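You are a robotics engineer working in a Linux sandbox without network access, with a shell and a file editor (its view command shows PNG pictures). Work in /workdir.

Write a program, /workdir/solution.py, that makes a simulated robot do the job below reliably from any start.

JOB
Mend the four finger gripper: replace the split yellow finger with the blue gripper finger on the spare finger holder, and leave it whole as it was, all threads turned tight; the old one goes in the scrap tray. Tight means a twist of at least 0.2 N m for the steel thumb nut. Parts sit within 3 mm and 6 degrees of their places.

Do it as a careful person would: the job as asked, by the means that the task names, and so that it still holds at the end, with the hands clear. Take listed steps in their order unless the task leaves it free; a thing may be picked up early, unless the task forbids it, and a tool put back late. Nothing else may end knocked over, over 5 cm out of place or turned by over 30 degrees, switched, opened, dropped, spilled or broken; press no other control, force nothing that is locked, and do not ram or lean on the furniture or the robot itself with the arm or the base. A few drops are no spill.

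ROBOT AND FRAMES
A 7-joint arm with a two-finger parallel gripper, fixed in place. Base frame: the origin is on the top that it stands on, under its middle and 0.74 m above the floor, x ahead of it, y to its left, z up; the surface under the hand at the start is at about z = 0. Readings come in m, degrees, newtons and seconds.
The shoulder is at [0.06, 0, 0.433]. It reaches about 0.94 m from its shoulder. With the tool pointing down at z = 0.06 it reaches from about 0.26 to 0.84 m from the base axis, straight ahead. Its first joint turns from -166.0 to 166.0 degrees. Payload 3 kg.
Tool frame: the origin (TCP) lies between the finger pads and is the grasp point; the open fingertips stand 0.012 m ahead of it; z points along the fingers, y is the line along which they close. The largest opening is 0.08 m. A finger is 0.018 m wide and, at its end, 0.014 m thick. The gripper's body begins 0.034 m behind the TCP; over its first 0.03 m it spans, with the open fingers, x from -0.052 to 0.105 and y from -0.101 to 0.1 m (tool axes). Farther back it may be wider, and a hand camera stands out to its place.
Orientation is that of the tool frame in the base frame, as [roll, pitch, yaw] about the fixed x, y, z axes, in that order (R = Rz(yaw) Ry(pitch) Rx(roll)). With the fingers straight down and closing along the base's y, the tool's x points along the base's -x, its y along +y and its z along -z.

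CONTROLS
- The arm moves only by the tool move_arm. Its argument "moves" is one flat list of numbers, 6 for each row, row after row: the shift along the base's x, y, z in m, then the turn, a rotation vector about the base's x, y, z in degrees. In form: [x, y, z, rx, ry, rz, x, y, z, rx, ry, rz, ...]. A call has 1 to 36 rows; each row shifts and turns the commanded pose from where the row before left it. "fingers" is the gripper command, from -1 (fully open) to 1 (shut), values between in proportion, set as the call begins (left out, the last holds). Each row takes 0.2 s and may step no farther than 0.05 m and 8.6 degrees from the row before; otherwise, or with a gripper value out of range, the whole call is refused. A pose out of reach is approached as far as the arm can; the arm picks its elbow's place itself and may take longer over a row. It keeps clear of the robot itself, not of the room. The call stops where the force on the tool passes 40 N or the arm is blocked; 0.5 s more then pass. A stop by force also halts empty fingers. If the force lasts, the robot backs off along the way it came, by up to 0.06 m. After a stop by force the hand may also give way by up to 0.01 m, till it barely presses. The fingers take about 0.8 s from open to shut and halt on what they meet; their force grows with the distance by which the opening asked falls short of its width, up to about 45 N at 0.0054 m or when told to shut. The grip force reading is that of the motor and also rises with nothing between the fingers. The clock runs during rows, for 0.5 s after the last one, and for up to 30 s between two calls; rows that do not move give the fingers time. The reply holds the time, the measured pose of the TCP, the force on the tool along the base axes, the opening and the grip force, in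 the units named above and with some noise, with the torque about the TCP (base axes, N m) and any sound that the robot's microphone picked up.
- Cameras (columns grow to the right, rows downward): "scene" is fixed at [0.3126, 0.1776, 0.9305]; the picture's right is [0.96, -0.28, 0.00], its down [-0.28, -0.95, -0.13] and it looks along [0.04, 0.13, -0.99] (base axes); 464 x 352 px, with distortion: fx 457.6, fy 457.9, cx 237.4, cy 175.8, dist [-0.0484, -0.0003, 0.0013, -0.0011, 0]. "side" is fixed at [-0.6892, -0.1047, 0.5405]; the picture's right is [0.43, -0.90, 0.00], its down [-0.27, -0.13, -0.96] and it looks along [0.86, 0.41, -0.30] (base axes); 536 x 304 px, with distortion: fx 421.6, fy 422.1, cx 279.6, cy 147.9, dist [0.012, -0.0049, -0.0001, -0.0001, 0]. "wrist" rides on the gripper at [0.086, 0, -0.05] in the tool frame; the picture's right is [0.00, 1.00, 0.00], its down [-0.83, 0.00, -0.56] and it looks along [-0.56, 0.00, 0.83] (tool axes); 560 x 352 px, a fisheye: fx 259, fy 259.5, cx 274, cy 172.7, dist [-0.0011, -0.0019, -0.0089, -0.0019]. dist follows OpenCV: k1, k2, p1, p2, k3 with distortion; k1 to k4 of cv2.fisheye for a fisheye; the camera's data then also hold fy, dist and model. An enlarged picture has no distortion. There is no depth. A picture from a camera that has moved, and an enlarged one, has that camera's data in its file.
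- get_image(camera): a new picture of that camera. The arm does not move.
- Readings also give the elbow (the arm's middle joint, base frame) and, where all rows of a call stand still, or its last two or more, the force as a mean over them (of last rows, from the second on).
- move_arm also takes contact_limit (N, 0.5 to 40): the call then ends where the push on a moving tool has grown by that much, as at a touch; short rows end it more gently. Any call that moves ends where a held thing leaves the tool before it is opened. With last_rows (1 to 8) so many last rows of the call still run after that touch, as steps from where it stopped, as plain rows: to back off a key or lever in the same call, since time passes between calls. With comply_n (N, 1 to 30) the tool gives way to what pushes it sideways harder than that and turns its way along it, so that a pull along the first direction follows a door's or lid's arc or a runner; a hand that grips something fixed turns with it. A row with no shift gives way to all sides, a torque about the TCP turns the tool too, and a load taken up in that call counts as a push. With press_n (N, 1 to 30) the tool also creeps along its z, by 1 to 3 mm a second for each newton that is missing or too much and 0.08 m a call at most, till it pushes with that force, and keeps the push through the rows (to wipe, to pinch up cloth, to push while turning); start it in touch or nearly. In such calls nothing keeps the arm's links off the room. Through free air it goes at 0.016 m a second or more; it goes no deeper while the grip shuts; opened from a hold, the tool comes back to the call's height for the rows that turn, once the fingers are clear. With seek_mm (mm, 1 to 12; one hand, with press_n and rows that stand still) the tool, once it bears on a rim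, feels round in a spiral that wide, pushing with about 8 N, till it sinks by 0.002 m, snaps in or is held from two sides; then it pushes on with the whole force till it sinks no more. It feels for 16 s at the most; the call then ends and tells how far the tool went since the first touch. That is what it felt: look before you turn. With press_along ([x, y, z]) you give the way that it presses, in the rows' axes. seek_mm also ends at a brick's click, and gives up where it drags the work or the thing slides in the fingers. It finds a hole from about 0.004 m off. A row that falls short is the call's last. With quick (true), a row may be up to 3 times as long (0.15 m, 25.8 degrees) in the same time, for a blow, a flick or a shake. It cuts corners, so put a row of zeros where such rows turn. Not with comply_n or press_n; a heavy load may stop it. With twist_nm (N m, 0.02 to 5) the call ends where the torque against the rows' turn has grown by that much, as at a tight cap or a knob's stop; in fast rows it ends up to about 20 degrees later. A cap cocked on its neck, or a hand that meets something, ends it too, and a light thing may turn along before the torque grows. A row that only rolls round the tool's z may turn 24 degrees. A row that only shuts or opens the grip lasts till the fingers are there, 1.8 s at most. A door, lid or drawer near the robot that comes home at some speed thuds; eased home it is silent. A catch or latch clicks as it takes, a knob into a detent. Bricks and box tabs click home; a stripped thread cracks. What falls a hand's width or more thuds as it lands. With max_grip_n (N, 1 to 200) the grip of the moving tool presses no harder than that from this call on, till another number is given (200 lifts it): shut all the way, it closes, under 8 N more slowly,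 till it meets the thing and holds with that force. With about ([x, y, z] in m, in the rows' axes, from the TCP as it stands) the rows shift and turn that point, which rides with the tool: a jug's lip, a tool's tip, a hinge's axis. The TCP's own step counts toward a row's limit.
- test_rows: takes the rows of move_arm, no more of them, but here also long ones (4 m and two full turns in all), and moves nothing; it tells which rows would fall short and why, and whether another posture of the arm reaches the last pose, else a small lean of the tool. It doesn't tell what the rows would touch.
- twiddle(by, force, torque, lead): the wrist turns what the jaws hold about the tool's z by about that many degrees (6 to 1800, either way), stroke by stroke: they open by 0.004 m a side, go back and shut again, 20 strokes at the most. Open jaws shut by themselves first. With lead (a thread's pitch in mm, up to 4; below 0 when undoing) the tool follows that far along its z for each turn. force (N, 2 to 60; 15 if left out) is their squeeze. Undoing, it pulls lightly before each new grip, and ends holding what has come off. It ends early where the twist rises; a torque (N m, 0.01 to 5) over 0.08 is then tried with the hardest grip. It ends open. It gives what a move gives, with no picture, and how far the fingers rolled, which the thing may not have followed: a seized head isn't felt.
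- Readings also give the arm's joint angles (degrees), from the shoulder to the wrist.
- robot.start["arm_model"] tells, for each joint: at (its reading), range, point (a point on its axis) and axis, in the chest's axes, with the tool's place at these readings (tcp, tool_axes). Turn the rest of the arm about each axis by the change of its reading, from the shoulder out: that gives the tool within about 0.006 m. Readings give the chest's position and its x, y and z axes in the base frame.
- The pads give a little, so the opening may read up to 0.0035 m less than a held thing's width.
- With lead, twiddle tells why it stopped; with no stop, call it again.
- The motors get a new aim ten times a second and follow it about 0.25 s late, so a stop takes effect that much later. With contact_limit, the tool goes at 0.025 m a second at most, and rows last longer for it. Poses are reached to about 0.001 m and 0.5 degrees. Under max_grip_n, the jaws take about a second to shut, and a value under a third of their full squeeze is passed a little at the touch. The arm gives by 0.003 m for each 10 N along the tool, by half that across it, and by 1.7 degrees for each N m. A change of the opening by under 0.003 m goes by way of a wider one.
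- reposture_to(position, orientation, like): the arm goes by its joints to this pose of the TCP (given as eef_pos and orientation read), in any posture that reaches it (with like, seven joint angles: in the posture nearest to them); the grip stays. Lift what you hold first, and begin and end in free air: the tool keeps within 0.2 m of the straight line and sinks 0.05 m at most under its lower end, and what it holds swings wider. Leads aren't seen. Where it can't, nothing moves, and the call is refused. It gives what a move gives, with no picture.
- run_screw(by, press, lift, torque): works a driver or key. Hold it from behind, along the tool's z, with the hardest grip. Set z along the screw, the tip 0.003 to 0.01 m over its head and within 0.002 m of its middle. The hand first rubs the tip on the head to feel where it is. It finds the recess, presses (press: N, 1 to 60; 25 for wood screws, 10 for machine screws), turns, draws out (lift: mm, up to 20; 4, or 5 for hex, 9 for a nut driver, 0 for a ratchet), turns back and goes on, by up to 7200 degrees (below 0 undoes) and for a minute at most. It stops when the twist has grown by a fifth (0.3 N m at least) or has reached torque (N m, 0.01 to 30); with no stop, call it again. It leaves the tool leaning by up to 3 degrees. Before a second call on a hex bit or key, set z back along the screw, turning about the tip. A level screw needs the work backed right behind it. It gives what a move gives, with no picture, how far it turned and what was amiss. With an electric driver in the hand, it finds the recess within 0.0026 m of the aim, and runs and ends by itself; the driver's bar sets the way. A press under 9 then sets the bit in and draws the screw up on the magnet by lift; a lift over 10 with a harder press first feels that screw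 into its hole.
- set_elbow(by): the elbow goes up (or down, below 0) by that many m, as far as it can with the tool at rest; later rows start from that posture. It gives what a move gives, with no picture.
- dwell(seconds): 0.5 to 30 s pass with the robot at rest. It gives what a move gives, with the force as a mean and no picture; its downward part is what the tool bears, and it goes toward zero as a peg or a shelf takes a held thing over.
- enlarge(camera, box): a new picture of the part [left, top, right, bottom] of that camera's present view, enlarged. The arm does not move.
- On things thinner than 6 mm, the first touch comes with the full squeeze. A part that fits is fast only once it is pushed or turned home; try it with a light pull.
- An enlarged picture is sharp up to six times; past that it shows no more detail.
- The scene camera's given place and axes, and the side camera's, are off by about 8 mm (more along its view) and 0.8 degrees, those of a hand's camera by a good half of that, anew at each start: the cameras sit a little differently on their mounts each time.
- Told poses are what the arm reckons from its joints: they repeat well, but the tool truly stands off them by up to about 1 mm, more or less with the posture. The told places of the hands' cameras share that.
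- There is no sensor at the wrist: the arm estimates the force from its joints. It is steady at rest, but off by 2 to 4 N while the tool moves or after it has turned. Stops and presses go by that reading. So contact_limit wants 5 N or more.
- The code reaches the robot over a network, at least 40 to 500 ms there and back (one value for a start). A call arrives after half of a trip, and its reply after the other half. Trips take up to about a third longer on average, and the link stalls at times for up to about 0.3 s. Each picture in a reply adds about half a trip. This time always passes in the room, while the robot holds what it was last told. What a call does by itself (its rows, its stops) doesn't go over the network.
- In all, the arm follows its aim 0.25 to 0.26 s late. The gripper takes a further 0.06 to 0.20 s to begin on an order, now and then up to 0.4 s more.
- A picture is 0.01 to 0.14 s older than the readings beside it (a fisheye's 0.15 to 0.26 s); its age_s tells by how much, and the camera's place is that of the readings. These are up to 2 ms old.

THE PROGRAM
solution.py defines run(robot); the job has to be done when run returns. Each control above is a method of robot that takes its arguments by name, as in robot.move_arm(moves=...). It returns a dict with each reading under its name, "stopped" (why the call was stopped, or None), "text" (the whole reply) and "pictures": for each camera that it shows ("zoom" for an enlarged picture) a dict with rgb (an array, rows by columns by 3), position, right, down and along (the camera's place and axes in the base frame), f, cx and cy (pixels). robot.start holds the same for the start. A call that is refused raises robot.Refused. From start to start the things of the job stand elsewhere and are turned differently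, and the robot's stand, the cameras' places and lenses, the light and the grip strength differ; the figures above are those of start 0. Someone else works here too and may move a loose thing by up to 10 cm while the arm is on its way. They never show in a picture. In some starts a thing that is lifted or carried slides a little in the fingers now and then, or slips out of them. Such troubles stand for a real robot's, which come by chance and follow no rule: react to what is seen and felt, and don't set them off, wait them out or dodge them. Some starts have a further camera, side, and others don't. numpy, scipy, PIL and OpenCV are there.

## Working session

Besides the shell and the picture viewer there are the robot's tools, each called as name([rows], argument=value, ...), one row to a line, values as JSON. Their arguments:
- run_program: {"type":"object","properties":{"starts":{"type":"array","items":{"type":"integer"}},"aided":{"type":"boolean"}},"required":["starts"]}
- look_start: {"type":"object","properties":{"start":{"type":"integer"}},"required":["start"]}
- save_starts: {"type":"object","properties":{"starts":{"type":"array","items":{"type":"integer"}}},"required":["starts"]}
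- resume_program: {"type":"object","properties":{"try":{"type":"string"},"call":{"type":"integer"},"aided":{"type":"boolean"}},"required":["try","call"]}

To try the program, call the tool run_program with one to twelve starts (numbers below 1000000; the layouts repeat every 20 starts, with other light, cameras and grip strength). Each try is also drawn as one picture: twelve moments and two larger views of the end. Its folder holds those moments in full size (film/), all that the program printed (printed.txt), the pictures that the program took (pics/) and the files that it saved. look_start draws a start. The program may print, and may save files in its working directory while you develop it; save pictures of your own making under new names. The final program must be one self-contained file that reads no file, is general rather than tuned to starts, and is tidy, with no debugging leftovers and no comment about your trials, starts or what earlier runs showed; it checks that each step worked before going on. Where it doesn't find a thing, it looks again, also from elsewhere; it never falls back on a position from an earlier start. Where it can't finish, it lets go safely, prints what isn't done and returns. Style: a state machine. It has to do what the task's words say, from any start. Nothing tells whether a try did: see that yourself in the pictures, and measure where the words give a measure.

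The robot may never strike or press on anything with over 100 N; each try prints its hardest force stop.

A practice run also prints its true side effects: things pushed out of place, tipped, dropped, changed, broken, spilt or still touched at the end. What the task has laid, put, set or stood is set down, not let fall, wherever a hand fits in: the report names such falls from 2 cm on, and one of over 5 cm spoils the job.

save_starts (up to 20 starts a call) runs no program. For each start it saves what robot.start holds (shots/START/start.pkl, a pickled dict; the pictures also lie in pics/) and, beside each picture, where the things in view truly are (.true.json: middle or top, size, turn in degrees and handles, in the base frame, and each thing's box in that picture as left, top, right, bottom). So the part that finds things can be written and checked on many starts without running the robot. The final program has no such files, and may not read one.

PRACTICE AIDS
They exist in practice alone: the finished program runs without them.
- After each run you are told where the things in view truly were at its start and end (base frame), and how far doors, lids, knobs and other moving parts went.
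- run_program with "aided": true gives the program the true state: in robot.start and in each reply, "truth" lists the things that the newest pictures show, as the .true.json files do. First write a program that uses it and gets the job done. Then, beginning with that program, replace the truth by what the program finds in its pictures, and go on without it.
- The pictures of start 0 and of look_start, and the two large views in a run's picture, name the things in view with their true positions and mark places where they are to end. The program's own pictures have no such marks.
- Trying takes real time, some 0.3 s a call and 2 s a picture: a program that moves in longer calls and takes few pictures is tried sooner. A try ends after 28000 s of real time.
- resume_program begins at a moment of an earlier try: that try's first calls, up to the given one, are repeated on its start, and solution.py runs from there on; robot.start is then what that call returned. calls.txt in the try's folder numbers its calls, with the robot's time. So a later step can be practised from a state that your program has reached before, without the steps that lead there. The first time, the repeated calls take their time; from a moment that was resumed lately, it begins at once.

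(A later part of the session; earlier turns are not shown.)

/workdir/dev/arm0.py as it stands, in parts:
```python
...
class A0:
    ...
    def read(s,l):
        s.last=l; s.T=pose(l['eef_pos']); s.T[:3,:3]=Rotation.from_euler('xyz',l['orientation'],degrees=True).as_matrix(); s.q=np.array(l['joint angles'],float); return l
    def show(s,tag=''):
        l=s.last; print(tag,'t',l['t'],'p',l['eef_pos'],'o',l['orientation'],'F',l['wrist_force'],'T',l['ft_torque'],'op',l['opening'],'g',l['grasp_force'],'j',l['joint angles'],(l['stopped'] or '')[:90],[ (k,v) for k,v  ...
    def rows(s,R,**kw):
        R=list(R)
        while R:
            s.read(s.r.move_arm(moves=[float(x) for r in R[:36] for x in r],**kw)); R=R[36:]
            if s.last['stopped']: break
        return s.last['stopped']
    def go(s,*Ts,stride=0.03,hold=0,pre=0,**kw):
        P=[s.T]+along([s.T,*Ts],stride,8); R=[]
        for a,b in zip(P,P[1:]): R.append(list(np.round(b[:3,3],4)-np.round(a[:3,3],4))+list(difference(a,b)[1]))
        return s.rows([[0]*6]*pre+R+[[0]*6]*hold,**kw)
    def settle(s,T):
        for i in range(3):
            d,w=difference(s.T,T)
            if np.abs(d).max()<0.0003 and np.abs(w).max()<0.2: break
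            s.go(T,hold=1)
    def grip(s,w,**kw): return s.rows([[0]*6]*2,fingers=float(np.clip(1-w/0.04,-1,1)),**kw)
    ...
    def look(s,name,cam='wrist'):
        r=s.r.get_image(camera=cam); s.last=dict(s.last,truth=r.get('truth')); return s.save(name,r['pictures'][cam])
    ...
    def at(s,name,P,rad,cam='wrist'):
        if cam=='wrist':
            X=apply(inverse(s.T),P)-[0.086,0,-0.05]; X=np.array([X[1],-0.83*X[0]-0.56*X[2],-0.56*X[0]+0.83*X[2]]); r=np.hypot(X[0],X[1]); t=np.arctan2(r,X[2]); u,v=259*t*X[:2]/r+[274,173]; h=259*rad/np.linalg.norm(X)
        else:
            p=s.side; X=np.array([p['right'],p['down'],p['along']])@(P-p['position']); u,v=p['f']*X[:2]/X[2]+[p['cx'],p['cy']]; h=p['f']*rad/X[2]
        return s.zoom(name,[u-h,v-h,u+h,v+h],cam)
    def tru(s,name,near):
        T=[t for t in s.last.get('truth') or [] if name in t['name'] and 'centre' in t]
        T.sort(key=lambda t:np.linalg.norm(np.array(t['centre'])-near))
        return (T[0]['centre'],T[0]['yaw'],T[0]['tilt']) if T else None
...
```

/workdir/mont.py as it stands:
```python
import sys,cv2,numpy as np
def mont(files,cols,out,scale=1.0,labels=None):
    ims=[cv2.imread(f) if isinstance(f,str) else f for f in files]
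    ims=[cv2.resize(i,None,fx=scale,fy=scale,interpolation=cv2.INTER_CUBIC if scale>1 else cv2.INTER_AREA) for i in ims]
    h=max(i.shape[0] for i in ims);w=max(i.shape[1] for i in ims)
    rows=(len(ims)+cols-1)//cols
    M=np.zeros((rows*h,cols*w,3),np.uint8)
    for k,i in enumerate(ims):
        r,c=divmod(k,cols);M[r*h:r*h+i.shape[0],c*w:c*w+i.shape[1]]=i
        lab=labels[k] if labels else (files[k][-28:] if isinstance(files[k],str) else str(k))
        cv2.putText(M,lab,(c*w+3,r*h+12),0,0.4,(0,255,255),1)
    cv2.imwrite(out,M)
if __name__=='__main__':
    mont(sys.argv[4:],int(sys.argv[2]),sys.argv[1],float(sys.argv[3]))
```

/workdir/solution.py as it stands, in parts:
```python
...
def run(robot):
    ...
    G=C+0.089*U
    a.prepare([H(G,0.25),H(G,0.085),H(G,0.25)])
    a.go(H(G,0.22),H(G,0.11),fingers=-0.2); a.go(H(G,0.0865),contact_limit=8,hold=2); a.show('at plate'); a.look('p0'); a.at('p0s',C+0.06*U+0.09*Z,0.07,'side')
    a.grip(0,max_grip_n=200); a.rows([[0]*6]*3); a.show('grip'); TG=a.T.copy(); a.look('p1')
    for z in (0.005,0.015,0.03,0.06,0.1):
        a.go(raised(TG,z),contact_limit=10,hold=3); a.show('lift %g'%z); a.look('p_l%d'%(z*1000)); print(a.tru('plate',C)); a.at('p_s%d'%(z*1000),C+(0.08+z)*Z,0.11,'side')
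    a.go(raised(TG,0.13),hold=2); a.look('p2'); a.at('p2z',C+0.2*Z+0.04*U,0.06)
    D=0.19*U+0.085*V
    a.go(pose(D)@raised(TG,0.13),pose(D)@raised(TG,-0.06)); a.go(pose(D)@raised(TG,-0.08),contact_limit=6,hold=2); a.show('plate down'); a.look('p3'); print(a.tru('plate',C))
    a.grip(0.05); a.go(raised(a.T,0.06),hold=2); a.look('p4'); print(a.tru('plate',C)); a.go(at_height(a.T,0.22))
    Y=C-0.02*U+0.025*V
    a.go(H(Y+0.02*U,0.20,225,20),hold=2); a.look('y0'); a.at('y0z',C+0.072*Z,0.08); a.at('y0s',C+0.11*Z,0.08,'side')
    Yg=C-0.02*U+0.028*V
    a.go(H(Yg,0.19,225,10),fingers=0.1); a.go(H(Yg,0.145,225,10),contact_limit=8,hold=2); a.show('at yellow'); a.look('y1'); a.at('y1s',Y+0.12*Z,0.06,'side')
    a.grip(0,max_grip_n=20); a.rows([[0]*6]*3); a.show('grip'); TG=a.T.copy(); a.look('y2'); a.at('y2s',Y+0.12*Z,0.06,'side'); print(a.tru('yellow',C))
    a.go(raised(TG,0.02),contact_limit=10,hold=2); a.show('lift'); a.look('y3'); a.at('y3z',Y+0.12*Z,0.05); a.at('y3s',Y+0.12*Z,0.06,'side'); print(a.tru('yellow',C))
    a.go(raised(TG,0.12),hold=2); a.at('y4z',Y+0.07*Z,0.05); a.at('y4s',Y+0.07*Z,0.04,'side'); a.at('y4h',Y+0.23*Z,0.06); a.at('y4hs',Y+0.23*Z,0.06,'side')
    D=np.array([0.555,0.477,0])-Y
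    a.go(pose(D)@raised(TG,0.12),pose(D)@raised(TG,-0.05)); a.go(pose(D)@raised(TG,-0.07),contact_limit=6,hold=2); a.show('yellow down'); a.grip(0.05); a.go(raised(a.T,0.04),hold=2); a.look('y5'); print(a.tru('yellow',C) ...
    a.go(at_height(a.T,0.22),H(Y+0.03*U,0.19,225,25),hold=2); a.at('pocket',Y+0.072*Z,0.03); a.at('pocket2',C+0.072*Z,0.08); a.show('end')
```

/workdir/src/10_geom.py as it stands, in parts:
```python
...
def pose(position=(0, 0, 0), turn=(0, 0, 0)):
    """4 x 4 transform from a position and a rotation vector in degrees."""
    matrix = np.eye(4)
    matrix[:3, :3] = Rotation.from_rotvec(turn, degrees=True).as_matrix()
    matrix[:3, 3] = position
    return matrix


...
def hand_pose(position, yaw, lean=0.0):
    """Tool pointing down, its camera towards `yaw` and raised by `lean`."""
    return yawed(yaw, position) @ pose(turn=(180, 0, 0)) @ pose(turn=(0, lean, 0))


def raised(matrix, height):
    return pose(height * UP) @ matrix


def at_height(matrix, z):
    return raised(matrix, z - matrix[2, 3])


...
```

View /workdir/v/a.png

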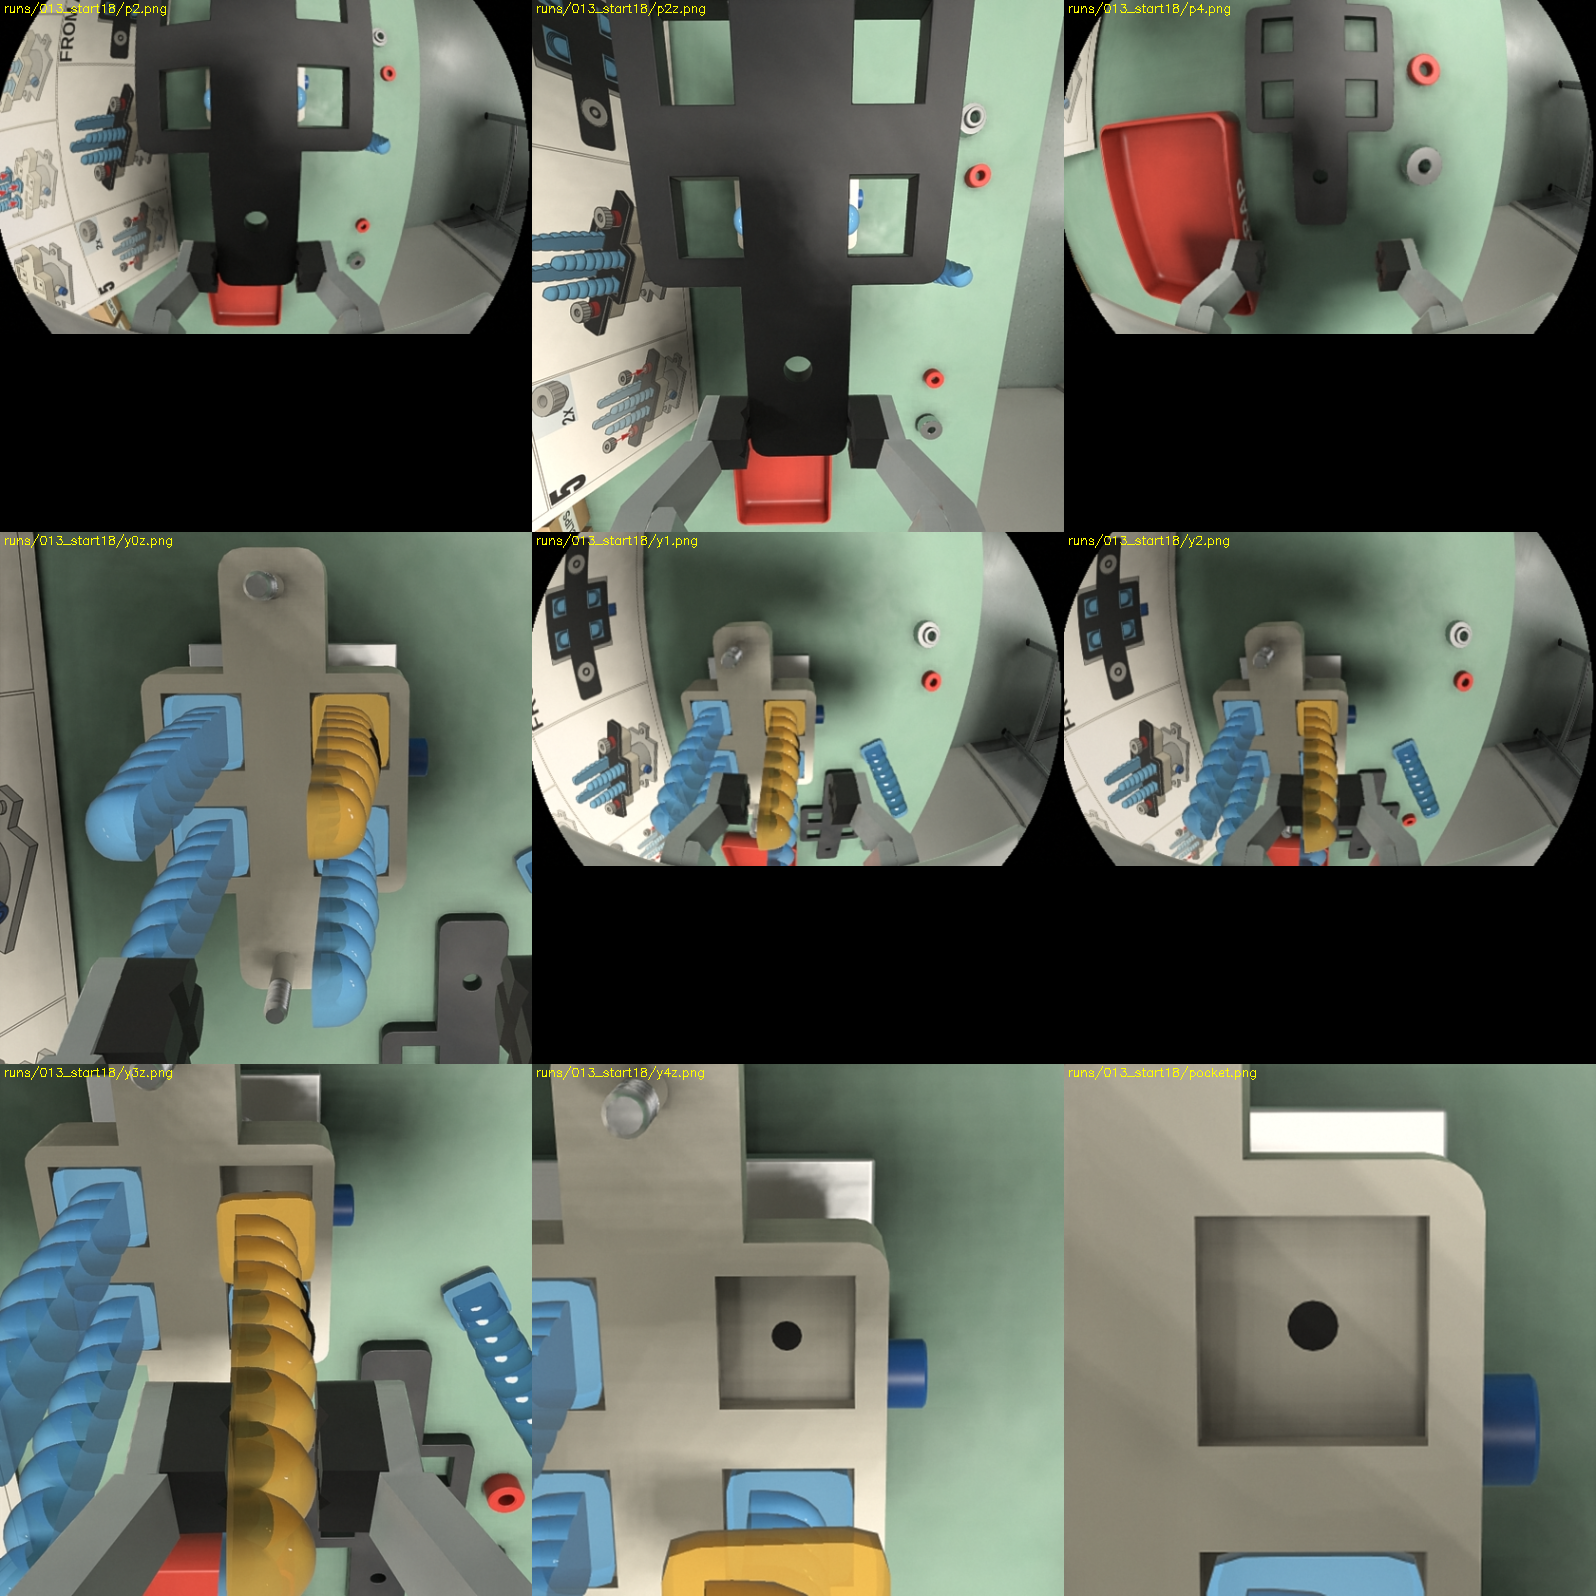

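View /workdir/v/b.png

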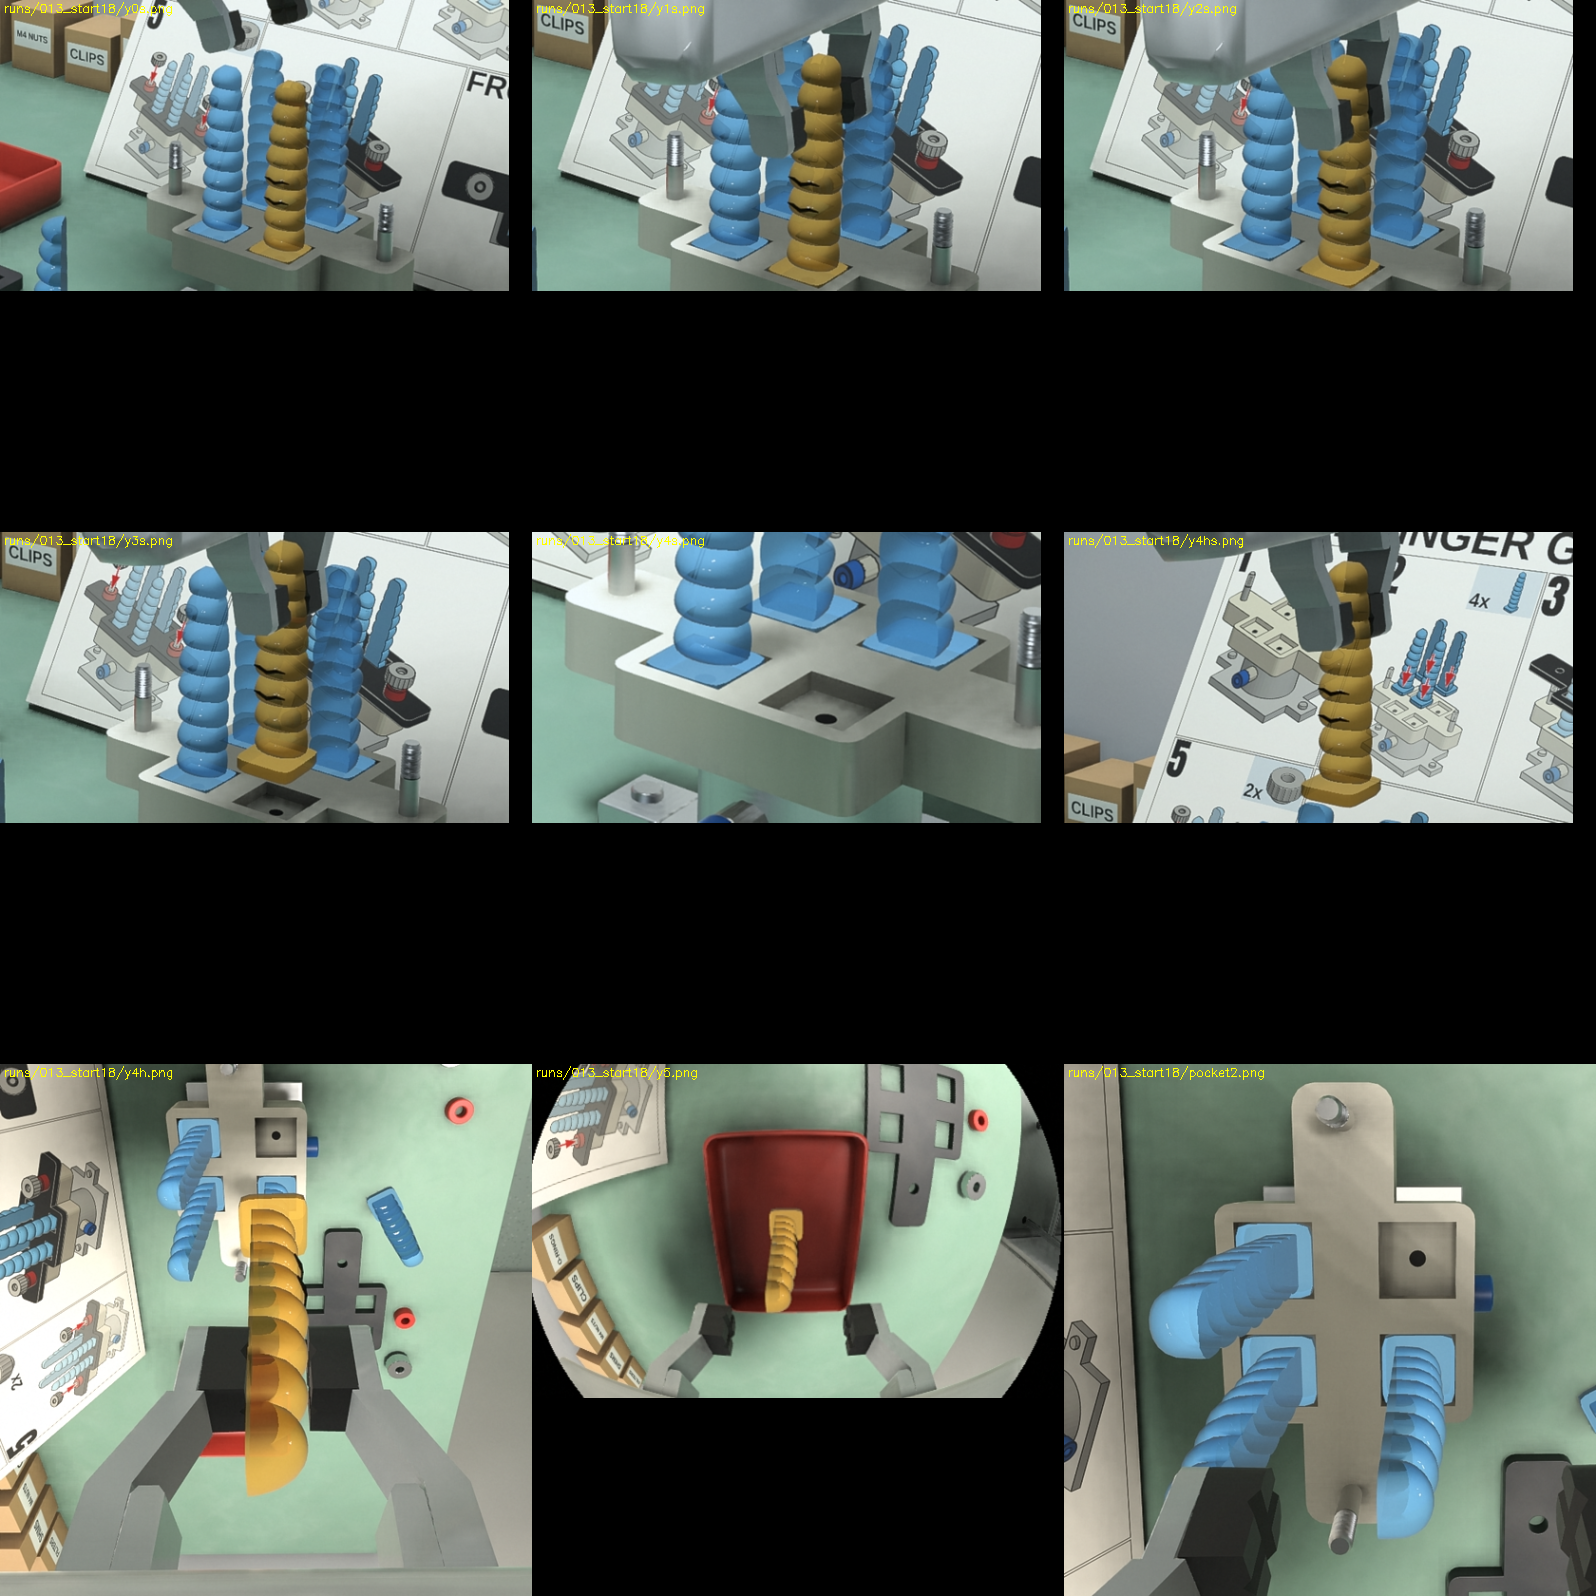

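```bash
cd /workdir; R=runs/013_start18; ls $R $R/film; sed -n '286,310p' $R/calls.txt; cat $R/printed.txt | sed -n 3,7p
```

```text
runs/013_start18:
calls.txt
film
film.png
p0.pkl
p0.png
p0s.pkl
p0s.png
p1.pkl
p1.png
p2.pkl
p2.png
p2z.pkl
p2z.png
p3.pkl
p3.png
p4.pkl
p4.png
p_l100.pkl
p_l100.png
p_l15.pkl
p_l15.png
p_l30.pkl
p_l30.png
p_l5.pkl
p_l5.png
p_l60.pkl
p_l60.png
p_s100.pkl
p_s100.png
p_s15.pkl
p_s15.png
p_s30.pkl
p_s30.png
p_s5.pkl
p_s5.png
p_s60.pkl
p_s60.png
pics
pocket.pkl
pocket.png
pocket2.pkl
pocket2.png
printed.txt
side.pkl
side.png
solution.py
y0.pkl
y0.png
y0s.pkl
y0s.png
y0z.pkl
y0z.png
y1.pkl
y1.png
y1s.pkl
y1s.png
y2.pkl
y2.png
y2s.pkl
y2s.png
y3.pkl
y3.png
y3s.pkl
y3s.png
y3z.pkl
y3z.png
y4h.pkl
y4h.png
y4hs.pkl
y4hs.png
y4s.pkl
y4s.png
y4z.pkl
y4z.png
y5.pkl
y5.png

runs/013_start18/film:
00_600s.png
01_600s.png
02_633s.png
03_633s.png
04_633s.png
05_667s.png
06_667s.png
07_702s.png
08_702s.png
09_702s.png
10_730s.png
11_730s.png
286 605.5 s move_arm
287 607.2 s move_arm
288 608.8 s move_arm
289 604.0 s move_arm
290 604.2 s get_image
291 605.4 s move_arm
292 611.0 s reposture_to
293 616.5 s move_arm
294 617.9 s move_arm
295 619.7 s move_arm
296 622.8 s move_arm
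297 623.9 s move_arm
298 626.1 s move_arm
299 631.3 s move_arm
300 633.0 s move_arm
301 634.7 s move_arm
302 636.8 s move_arm
303 640.6 s move_arm
304 642.5 s move_arm
305 644.5 s move_arm
306 646.9 s move_arm
307 652.0 s move_arm
308 653.6 s move_arm
309 654.9 s move_arm
310 657.6 s move_arm
off t 623.9 p [0.2876, 0.2384, 0.1143] o [-180.0, -17.1, 77.0] F [2.1, -0.8, 0.5] T [0.02, 0.05, 0.16] op 0.0248 g 24.8 j [-6.4, 30.4, 32.9, 147.1, -148.5, 3.7, -87.3]  []
nut down t 633.0 p [0.2442, 0.4344, 0.0143] o [179.9, -17.1, 45.0] F [0.6, -2.1, 1.3] T [0.13, -0.03, 0.06] op 0.0 g 11.1 j [38.2, 49.2, 19.7, 123.7, -118.2, 18.3, -58.9] stopped in row 1: the force on the tool changed by as much as was asked; the commanded pos []
grip t 644.5 p [0.2881, 0.2382, 0.0942] o [-180.0, -17.0, 44.8] F [0.6, 3.2, -0.1] T [-0.1, 0.05, 0.08] op 0.0199 g 2.1 j [-10.8, 33.1, 38.3, 151.6, -138.8, 19.5, -66.2]  []
spacer down t 653.6 p [0.2009, 0.3917, 0.0144] o [179.9, -16.7, 45.0] F [-1.5, 1.5, 1.6] T [-0.26, -0.04, -0.06] op 0.0185 g 19.4 j [44.0, 45.4, 17.0, 131.0, -128.3, 19.0, -43.0] stopped in row 1: the force on the tool passed its limit at 40 N (the readings are from af []
natural t 661.7 p [0.3988, 0.3492, 0.2698] o [179.8, -19.9, -134.9] F [-0.3, -0.1, 0.0] T [-0.35, 0.03, -0.24] op 0.0404 g 0.0 j [46.0, 13.4, -0.2, 124.0, 0.5, 62.5, 0.4]  []
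```

View /workdir/runs/013_start18/film.png

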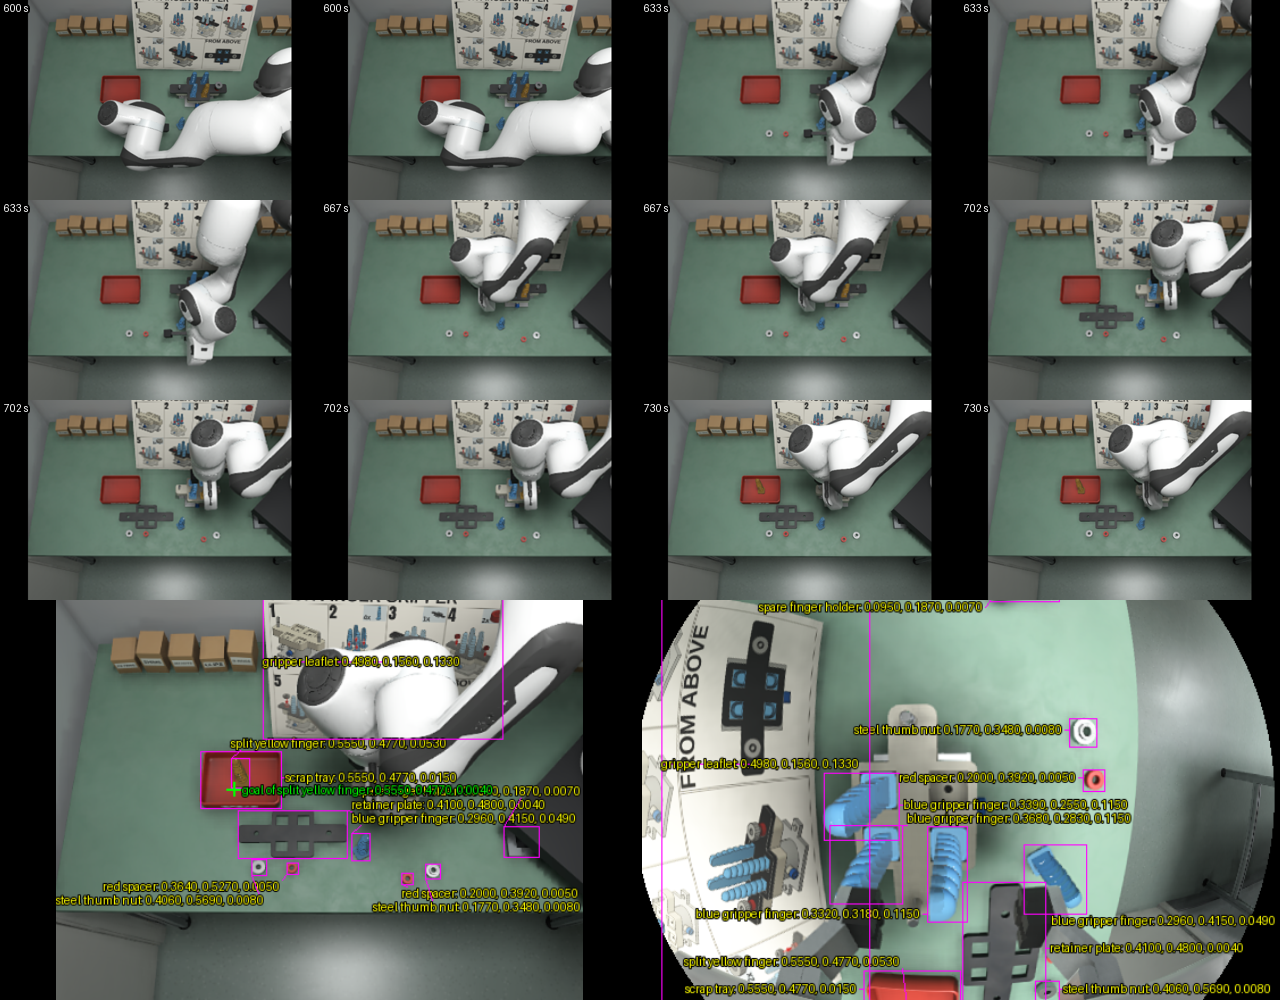

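```bash
cd /workdir; cat > dev/e10.py <<'E'
def run(robot):
    C=np.array([0.3359,0.2864,0]); a=A0(robot,C); a.show('start'); print(robot.start['text'][:900])
    a.side=a.look('side','side'); a.at('h0',a.T[:3,3],0.03); print(a.tru('nut',a.T[:3,3]))
    for i in range(20):
        a.rows([[0,0,-0.001,0,0,0]]); a.show(str(i))
    a.at('h1',a.T[:3,3],0.03); print(a.tru('nut',a.T[:3,3]))
E
cat src/10_geom.py src/20_kin.py dev/arm0.py dev/e10.py > solution.py
```

```text
(no output)
```

resume_program(try="013_start18", call=299, aided=true)

```text
start 18: the program ran to its end; ended at 650 s after 23 calls; force stops 0; side effects: mend nut1 is still touched; picture: runs/014_start18/film.png
truly, at the start (base frame, m): blue gripper finger middle [0.332, 0.318, 0.115], turned 135.0 degrees; blue gripper finger middle [0.296, 0.415, 0.049], turned 74.0 degrees; blue gripper finger middle [0.368, 0.283, 0.115], turned -45.0 degrees; blue gripper finger middle [0.339, 0.255, 0.115], turned -45.0 degrees; retainer plate middle [0.336, 0.286, 0.076], turned -135.0 degrees; red spacer middle [0.384, 0.334, 0.085], turned -135.0 degrees; red spacer middle [0.288, 0.238, 0.085], turned -135.0 degrees; steel thumb nut middle [0.384, 0.334, 0.097], turned -135.0 degrees; steel thumb nut middle [0.288, 0.238, 0.097], turned -135.0 degrees; split yellow finger middle [0.304, 0.29, 0.115], turned 135.0 degrees; mend scrap top [0.555, 0.477, 0.004], turned -135.0 degrees; spare finger holder middle [0.095, 0.187, 0.007], turned -135.0 degrees
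truly, at the end (base frame, m): blue gripper finger middle [0.332, 0.318, 0.115], turned 135.0 degrees; blue gripper finger middle [0.296, 0.415, 0.049], turned 74.0 degrees; blue gripper finger middle [0.368, 0.283, 0.115], turned -45.0 degrees; blue gripper finger middle [0.339, 0.255, 0.115], turned -45.0 degrees; retainer plate middle [0.336, 0.286, 0.076], turned -135.0 degrees; red spacer middle [0.364, 0.527, 0.005], turned -133.0 degrees; red spacer middle [0.288, 0.238, 0.085], turned -135.0 degrees; steel thumb nut middle [0.406, 0.569, 0.008], turned -160.0 degrees; steel thumb nut middle [0.244, 0.435, 0.008], turned -120.0 degrees; split yellow finger middle [0.304, 0.29, 0.115], turned 135.0 degrees; mend scrap top [0.555, 0.477, 0.004], turned -135.0 degrees; spare finger holder middle [0.095, 0.187, 0.007], turned -135.0 degrees; scrap tray middle [0.555, 0.477, 0.015], turned -135.0 degrees; gripper leaflet middle [0.498, 0.156, 0.133], turned -137.0 degrees
124.1, -117.5, 15.3, -57.8]  []
6 t 637.8 p [0.2442, 0.4353, 0.0229] o [-179.8, -17.0, 45.3] F [-2.4, 0.4, -0.2] T [0.01, -0.23, 0.0] op 0.0248 g 24.6 j [41.6, 47.1, 16.6, 124.0, -117.7, 15.4, -57.7]  []
7 t 638.7 p [0.2442, 0.4355, 0.0218] o [-179.8, -17.0, 45.3] F [-2.6, 0.6, -0.1] T [-0.03, -0.21, 0.02] op 0.0248 g 25.4 j [41.6, 47.3, 16.6, 123.8, -117.8, 15.4, -57.5]  []
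8 t 639.6 p [0.244, 0.4351, 0.0208] o [-179.8, -17.0, 45.3] F [-0.8, 0.3, -1.8] T [0.04, -0.04, 0.04] op 0.0248 g 25.4 j [41.5, 47.6, 16.6, 123.7, -118.0, 15.5, -57.4]  []
9 t 640.5 p [0.2441, 0.4351, 0.0209] o [-179.8, -17.0, 45.3] F [-1.3, 0.7, -2.0] T [0.01, -0.08, 0.02] op 0.0248 g 24.9 j [41.5, 47.5, 16.6, 123.7, -118.0, 15.5, -57.5]  []
10 t 641.4 p [0.244, 0.4352, 0.0192] o [-179.8, -17.0, 45.3] F [-0.6, 1.3, -1.2] T [-0.07, -0.04, 0.04] op 0.0248 g 25.2 j [41.5, 47.8, 16.6, 123.5, -118.3, 15.6, -57.3]  []
11 t 642.3 p [0.2441, 0.4352, 0.018] o [-179.8, -17.0, 45.3] F [-1.8, 2.1, 0.8] T [-0.14, -0.08, 0.01] op 0.0248 g 24.8 j [41.5, 48.0, 16.7, 123.4, -118.4, 15.7, -57.2]  []
12 t 643.3 p [0.2442, 0.4352, 0.0166] o [-179.8, -17.0, 45.3] F [-1.9, 2.1, -0.2] T [-0.18, -0.13, -0.02] op 0.0248 g 25.0 j [41.5, 48.2, 16.7, 123.3, -118.6, 15.7, -57.1]  []
13 t 644.2 p [0.244, 0.4352, 0.0158] o [-179.8, -17.0, 45.3] F [-2.1, 2.4, -0.1] T [-0.2, -0.14, -0.06] op 0.0248 g 25.0 j [41.4, 48.4, 16.7, 123.1, -118.7, 15.8, -56.9]  []
14 t 645.1 p [0.2441, 0.4352, 0.016] o [-179.8, -17.0, 45.3] F [-2.1, 1.6, -0.2] T [-0.11, -0.15, -0.05] op 0.0248 g 24.7 j [41.4, 48.4, 16.7, 123.2, -118.7, 15.8, -57.0]  []
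15 t 646.1 p [0.244, 0.4352, 0.0151] o [-179.8, -17.0, 45.3] F [-0.8, -0.3, 3.7] T [-0.04, 0.01, 0.01] op 0.0248 g 24.7 j [41.4, 48.5, 16.7, 123.1, -118.8, 15.8, -56.9]  []
16 t 647.0 p [0.244, 0.4352, 0.0151] o [-179.8, -17.0, 45.3] F [-1.5, -0.7, 6.2] T [-0.06, -0.05, 0.0] op 0.0248 g 24.9 j [41.4, 48.5, 16.7, 123.1, -118.8, 15.9, -56.9]  []
17 t 647.9 p [0.244, 0.4352, 0.0151] o [-179.8, -17.0, 45.3] F [-1.8, -1.2, 8.7] T [-0.07, -0.07, -0.01] op 0.0248 g 25.2 j [41.4, 48.5, 16.7, 123.1, -118.9, 15.9, -56.9]  []
18 t 648.8 p [0.244, 0.4352, 0.0151] o [-179.8, -17.0, 45.3] F [-1.2, -1.8, 10.9] T [-0.1, -0.02, 0.0] op 0.0248 g 24.6 j [41.4, 48.6, 16.7, 123.1, -118.9, 15.9, -56.9]  []
19 t 649.8 p [0.244, 0.4352, 0.0151] o [-179.8, -17.1, 45.3] F [-1.4, -2.1, 13.5] T [-0.15, -0.02, -0.01] op 0.0248 g 24.6 j [41.4, 48.6, 16.7, 123.0, -118.9, 15.9, -56.8]  []
([0.244, 0.435, 0.008], -120.0, 0)
```

```bash
cd /workdir; cat > dev/e11.py <<'E'
def soft(a,T,lim=6,stride=0.0006):
    return a.go(T,stride=stride,contact_limit=lim)
def rep(a,T,like):
    o=Rotation.from_matrix(T[:3,:3]).as_euler('xyz',degrees=True)
    a.read(a.r.reposture_to(position=T[:3,3].tolist(),orientation=o.tolist(),like=like))
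def shut(a,n):
    a.rows([[0]*6],fingers=1,max_grip_n=n); a.rows([[0]*6]*3)
def run(robot):
    C=np.array([0.3359,0.2864,0]); a=A0(robot,C); a.side=a.look('side','side')
    N=C-0.068*U; F=C+0.068*U; H=lambda p,z,y=45,l=17: hand_pose(p+z*Z,y,l); P=C+0.04*U+0.17*V
    a.go(H(P,0.019)); soft(a,H(P,0.010)); a.show('nut down'); print(a.last['text']); a.grip(0.04); a.go(H(P,0.22))
    a.go(H(N,0.22),H(N,0.125)); a.go(H(N,0.0955),contact_limit=8); shut(a,20); a.show('grip'); a.go(H(N,0.125),contact_limit=8,hold=2)
    P=C-0.02*U+0.17*V
    a.go(H(N,0.22),H(P,0.22),H(P,0.02)); soft(a,H(P,0.01)); a.show('spacer down'); a.grip(0.04); a.go(H(P,0.27))
    H=lambda p,z,y=225,l=20: hand_pose(p+z*Z,y,l); G=C+0.089*U
    rep(a,H(G,0.27),[45,10,0,140,0,65,0])
    a.go(H(G,0.22),H(G,0.11),fingers=-0.2); a.go(H(G,0.0865),contact_limit=8,hold=2); a.settle(H(G,0.0865)); shut(a,200); TP=a.T.copy(); a.show('plate grip'); a.look('pl0')
    a.go(raised(TP,0.11),contact_limit=10); D=0.19*U+0.085*V
    a.go(pose(D)@raised(TP,0.11),pose(D)@raised(TP,-0.068)); soft(a,pose(D)@raised(TP,-0.08)); a.show('plate down'); TQ=a.T.copy(); a.grip(0.05); a.go(at_height(a.T,0.22))
    Y=C-0.02*U+0.025*V
    a.go(H(Y,0.22,225,10),H(Y,0.19,225,10),fingers=0.2); a.go(H(Y,0.145,225,10),contact_limit=8); a.settle(H(Y,0.145,225,10)); a.at('ya',Y+0.11*Z,0.05)
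    shut(a,30); a.show('grip'); TG=a.T.copy(); a.at('yb',Y+0.11*Z,0.05); print(a.tru('yellow',C))
    a.go(raised(TG,0.02),contact_limit=10,hold=2); a.at('yc',Y+0.13*Z,0.05); print(a.tru('yellow',C))
    D=np.array([0.555,0.477,0])-Y
    a.go(raised(TG,0.11),pose(D)@raised(TG,0.11),pose(D)@raised(TG,-0.058)); soft(a,pose(D)@raised(TG,-0.07)); a.show('yellow down'); a.grip(0.032); a.go(at_height(a.T,0.22))
    S=np.array([0.296,0.415,0]); y=74+90
    a.go(H(S,0.22,y,10),H(S,0.13,y,10),hold=2); a.at('s0',S+0.04*Z,0.06); a.go(H(S,0.079,y,10),contact_limit=8); a.settle(H(S,0.079,y,10)); a.at('sa',S+0.044*Z,0.05); shut(a,30); a.show('grip spare'); a.at('sb',S+0.044*Z,0.05); print(a.tru('blue',S))
    a.go(H(S,0.255,y,10),hold=2); a.at('sc',S+0.22*Z,0.05); print(a.tru('blue',S+0.2*Z))
    a.go(raised(TG,0.11),raised(TG,0.01)); a.settle(raised(TG,0.01)); a.at('sd',Y+0.075*Z,0.03); a.at('sds',Y+0.075*Z,0.03,'side'); print(a.tru('blue',Y+0.12*Z))
    soft(a,raised(TG,-0.003)); a.show('spare in'); a.at('se',Y+0.075*Z,0.03); a.grip(0.032); a.go(at_height(a.T,0.22),hold=2); a.at('sf',Y+0.075*Z,0.06); print(a.tru('blue',Y+0.12*Z))
    a.go(at_height(TQ,0.22),raised(TQ,0.03),fingers=-0.2); a.go(TQ,contact_limit=8); a.settle(TQ); shut(a,200); a.show('plate'); a.go(at_height(TQ,0.2),at_height(TP,0.2),hold=2); a.look('pl1')
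    a.settle(at_height(TP,0.2)); a.go(raised(TP,0.035),contact_limit=8,hold=2); a.show('over studs'); a.settle(raised(TP,0.035)); a.at('pl2',C+0.11*Z,0.11,'side')
    soft(a,raised(TP,-0.003),stride=0.001); a.show('plate in'); print(a.tru('plate',C)); a.grip(0.05); a.go(at_height(a.T,0.22),hold=2); a.at('pl3',C+0.08*Z,0.11); print(a.tru('plate',C))
    H=lambda p,z,y=225,l=17: hand_pose(p+z*Z,y,l); P=C+0.19*U+0.15*V; a.look('x','scene'); 
    a.go(H(P,0.22),H(P,0.05),fingers=0); a.go(H(P,0.0158),contact_limit=8); shut(a,20); a.show('spacer'); a.go(H(P,0.22),H(F,0.22),H(F,0.122)); a.settle(H(F,0.122)); a.at('sp',F+0.1*Z,0.03); a.at('sps',F+0.1*Z,0.03,'side')
    soft(a,H(F,0.092),stride=0.001); a.show('spacer on'); a.grip(0.04); a.go(H(F,0.22))
    P=C+0.25*U+0.15*V
    a.go(H(P,0.22),H(P,0.05),fingers=0); a.go(H(P,0.0155),contact_limit=8); shut(a,30); a.show('nut'); a.go(H(P,0.22),H(F,0.22),H(F,0.125)); a.settle(H(F,0.125)); a.at('n',F+0.1*Z,0.03); a.at('ns',F+0.1*Z,0.03,'side')
    soft(a,H(F,0.105)); a.show('nut on'); a.at('ns2',F+0.1*Z,0.03,'side'); print(a.tru('nut',F))
E
cat src/10_geom.py src/20_kin.py dev/arm0.py dev/e11.py > solution.py
```

```text
(no output)
```

resume_program(try="013_start18", call=299, aided=true)

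```text
start 18: the program ran to its end; ended at 823 s after 113 calls; force stops 5, the hardest at 46 N; side effects: mend finger1 on the floor; picture: runs/015_start18/film.png
truly, at the start (base frame, m): blue gripper finger middle [0.332, 0.318, 0.115], turned 135.0 degrees; blue gripper finger middle [0.296, 0.415, 0.049], turned 74.0 degrees; blue gripper finger middle [0.368, 0.283, 0.115], turned -45.0 degrees; blue gripper finger middle [0.339, 0.255, 0.115], turned -45.0 degrees; retainer plate middle [0.336, 0.286, 0.076], turned -135.0 degrees; red spacer middle [0.384, 0.334, 0.085], turned -135.0 degrees; red spacer middle [0.288, 0.238, 0.085], turned -135.0 degrees; steel thumb nut middle [0.384, 0.334, 0.097], turned -135.0 degrees; steel thumb nut middle [0.288, 0.238, 0.097], turned -135.0 degrees; split yellow finger middle [0.304, 0.29, 0.115], turned 135.0 degrees; mend scrap top [0.555, 0.477, 0.004], turned -135.0 degrees; spare finger holder middle [0.095, 0.187, 0.007], turned -135.0 degrees
truly, at the end (base frame, m): blue gripper finger middle [0.332, 0.318, 0.115], turned 137.0 degrees; blue gripper finger middle [0.442, 0.961, -0.73], turned -74.0 degrees; blue gripper finger middle [0.368, 0.283, 0.115], turned -45.0 degrees; blue gripper finger middle [0.339, 0.255, 0.115], turned -45.0 degrees; retainer plate middle [0.336, 0.286, 0.093], turned -135.0 degrees; red spacer middle [0.365, 0.528, 0.005], turned -72.0 degrees; red spacer middle [0.202, 0.393, 0.005], turned -134.0 degrees; steel thumb nut middle [0.392, 0.417, 0.008], turned -135.0 degrees; steel thumb nut middle [0.244, 0.434, 0.008], turned -121.0 degrees; split yellow finger middle [0.304, 0.291, 0.115], turned 135.0 degrees; mend scrap top [0.555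, 0.477, 0.004], turned -135.0 degrees; gripper leaflet middle [0.498, 0.156, 0.133], turned -137.0 degrees; scrap tray middle [0.555, 0.477, 0.015], turned -135.0 degrees; spare finger holder middle [0.095, 0.187, 0.007], turned -135.0 degrees; stock carton middle [0.76, 0.286, 0.035], turned -138.0 degrees; stock carton middle [0.804, 0.33, 0.025], turned -133.0 degrees
([0.304, 0.291, 0.115], 135.0, 1)
([0.303, 0.291, 0.13], 135.0, 1)
yellow down t 708.9 p [0.3086, 0.2931, 0.1653] o [179.3, -10.8, -134.6] F [-1.9, -2.1, -0.3] T [0.08, -0.03, -0.01] op 0.0135 g 23.7 j [42.4, 11.3, 6.6, 151.3, 0.2, 28.2, 3.5] stopped in row 12: the force on the tool changed by as much as was asked; the commanded po []
grip spare t 724.5 p [0.2954, 0.4149, 0.0784] o [179.8, -10.2, 164.1] F [-0.7, -0.4, 0.1] T [0.01, -0.13, -0.18] op 0.0138 g 25.0 j [48.5, 34.3, 10.4, 134.7, 16.0, 14.8, 57.7]  []
([0.296, 0.416, 0.049], 74.0, 1)
([0.296, 0.415, 0.226], 74.0, 1)
([0.332, 0.318, 0.115], 135.0, 0)
spare in t 736.2 p [0.3138, 0.3001, 0.2372] o [-178.6, -9.4, -135.0] F [-0.3, -1.9, 4.8] T [0.16, -0.04, -0.05] op 0.0146 g 27.4 j [41.8, -0.5, 8.1, 151.1, -0.8, 38.9, 5.4] stopped in row 6: the force on the tool changed by as much as was asked; the commanded pos []
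([0.332, 0.318, 0.115], 135.0, 0)
plate t 751.8 p [0.4732, 0.5447, 0.0146] o [-179.9, -20.0, -135.1] F [-1.1, 0.4, -0.3] T [-0.04, -0.08, 0.05] op 0.0 g 26.8 j [48.1, 76.6, 7.2, 54.4, -5.3, 69.2, 8.9]  []
over studs t 763.8 p [0.3993, 0.3493, 0.1207] o [-179.9, -20.0, -135.1] F [0.4, 0.4, -1.5] T [-0.06, 0.0, 0.02] op 0.0 g 26.9 j [39.3, 32.1, 6.2, 122.8, -4.6, 45.4, 4.1]  []
plate in t 773.5 p [0.3991, 0.3492, 0.0986] o [-179.9, -20.0, -135.1] F [-0.3, -0.3, 0.7] T [0.14, -0.06, 0.06] op 0.0 g 27.5 j [39.4, 35.2, 6.0, 121.9, -5.1, 43.2, 4.4] stopped in row 26: the force on the tool changed by as much as was asked; the commanded po []
([0.336, 0.286, 0.093], -135.0, 8)
([0.336, 0.286, 0.093], -135.0, 8)
spacer t 786.6 p [0.3637, 0.5258, 0.0154] o [-179.8, -16.9, -135.3] F [0.2, 2.2, -0.4] T [-0.26, -0.01, 0.08] op 0.0192 g 20.5 j [50.4, 59.5, 9.6, 90.1, -6.8, 47.5, 17.1]  []
spacer on t 796.9 p [0.3835, 0.3345, 0.117] o [-179.9, -17.1, -135.1] F [-0.1, -0.3, 0.1] T [0.05, -0.05, 0.02] op 0.0 g 17.4 j [38.3, 29.4, 6.9, 129.6, -5.7, 38.5, 5.0] stopped in row 8: the force on the tool changed by as much as was asked; the commanded pos []
nut t 809.2 p [0.4067, 0.5686, 0.016] o [-179.8, -16.9, -135.1] F [0.3, -0.5, -0.6] T [0.12, 0.22, 0.1] op 0.0251 g 24.7 j [50.7, 69.1, 9.8, 70.0, -7.3, 58.3, 15.5]  []
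nut on t 822.1 p [0.3841, 0.3348, 0.1167] o [179.7, -17.1, -134.9] F [0.0, -0.8, 1.0] T [0.13, -0.01, -0.01] op 0.0 g 5.5 j [35.5, 29.7, 9.4, 129.3, -7.2, 38.7, 5.7] stopped in row 18: the force on the tool changed by as much as was asked; the commanded po []
([0.392, 0.417, 0.008], -135.0, 0)
```

```bash
cd /workdir; R=runs/015_start18; head -16 $R/printed.txt; python3 mont.py v/a.png 3 0.9 $R/pl0.png $R/ya.png $R/yb.png $R/sp.png $R/sps.png $R/n.png $R/ns.png $R/ns2.png $R/sc.png
```

```text
nut down t 635.0 p [0.2441, 0.4344, 0.0153] o [179.7, -17.0, 44.9] F [1.0, 0.0, -0.3] T [-0.08, 0.11, 0.07] op 0.0248 g 24.8 j [41.8, 48.3, 16.5, 123.4, -117.9, 16.3, -57.1] stopped in row 12: the force on the tool changed by as much as was asked; the commanded po []
t: 635.0
eef_pos: [0.2441, 0.4344, 0.0153]
orientation: [179.7, -17.0, 44.9]
wrist_force: [1.0, 0.0, -0.3]
ft_torque: [-0.08, 0.11, 0.07]
opening: 0.0248
grasp_force: 24.8
joint angles: [41.8, 48.3, 16.5, 123.4, -117.9, 16.3, -57.1]
elbow: [0.2591, 0.2102, 0.5839]
joints allow a turn about the tool's z of: [210.0, -220.0]
chest position: [-0.0, 0.0, 0.433]
chest axes: [[1.0, 0.0, 0.0], [0.0, 1.0, 0.0], [0.0, 0.0, 1.0]]
stops so far: 1, the hardest at 40 N
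stopped in row 12: the force on the tool changed by as much as was asked; the commanded pose now lies on the row's line, as far along as the tool got
grip t 647.5 p [0.2873, 0.2386, 0.0957] o [-179.8, -16.9, 44.7] F [0.1, -1.5, 0.4] T [0.12, 0.0, -0.02] op 0.0192 g 20.2 j [-11.9, 33.3, 39.2, 152.0, -138.1, 19.7, -67.2]  []
```

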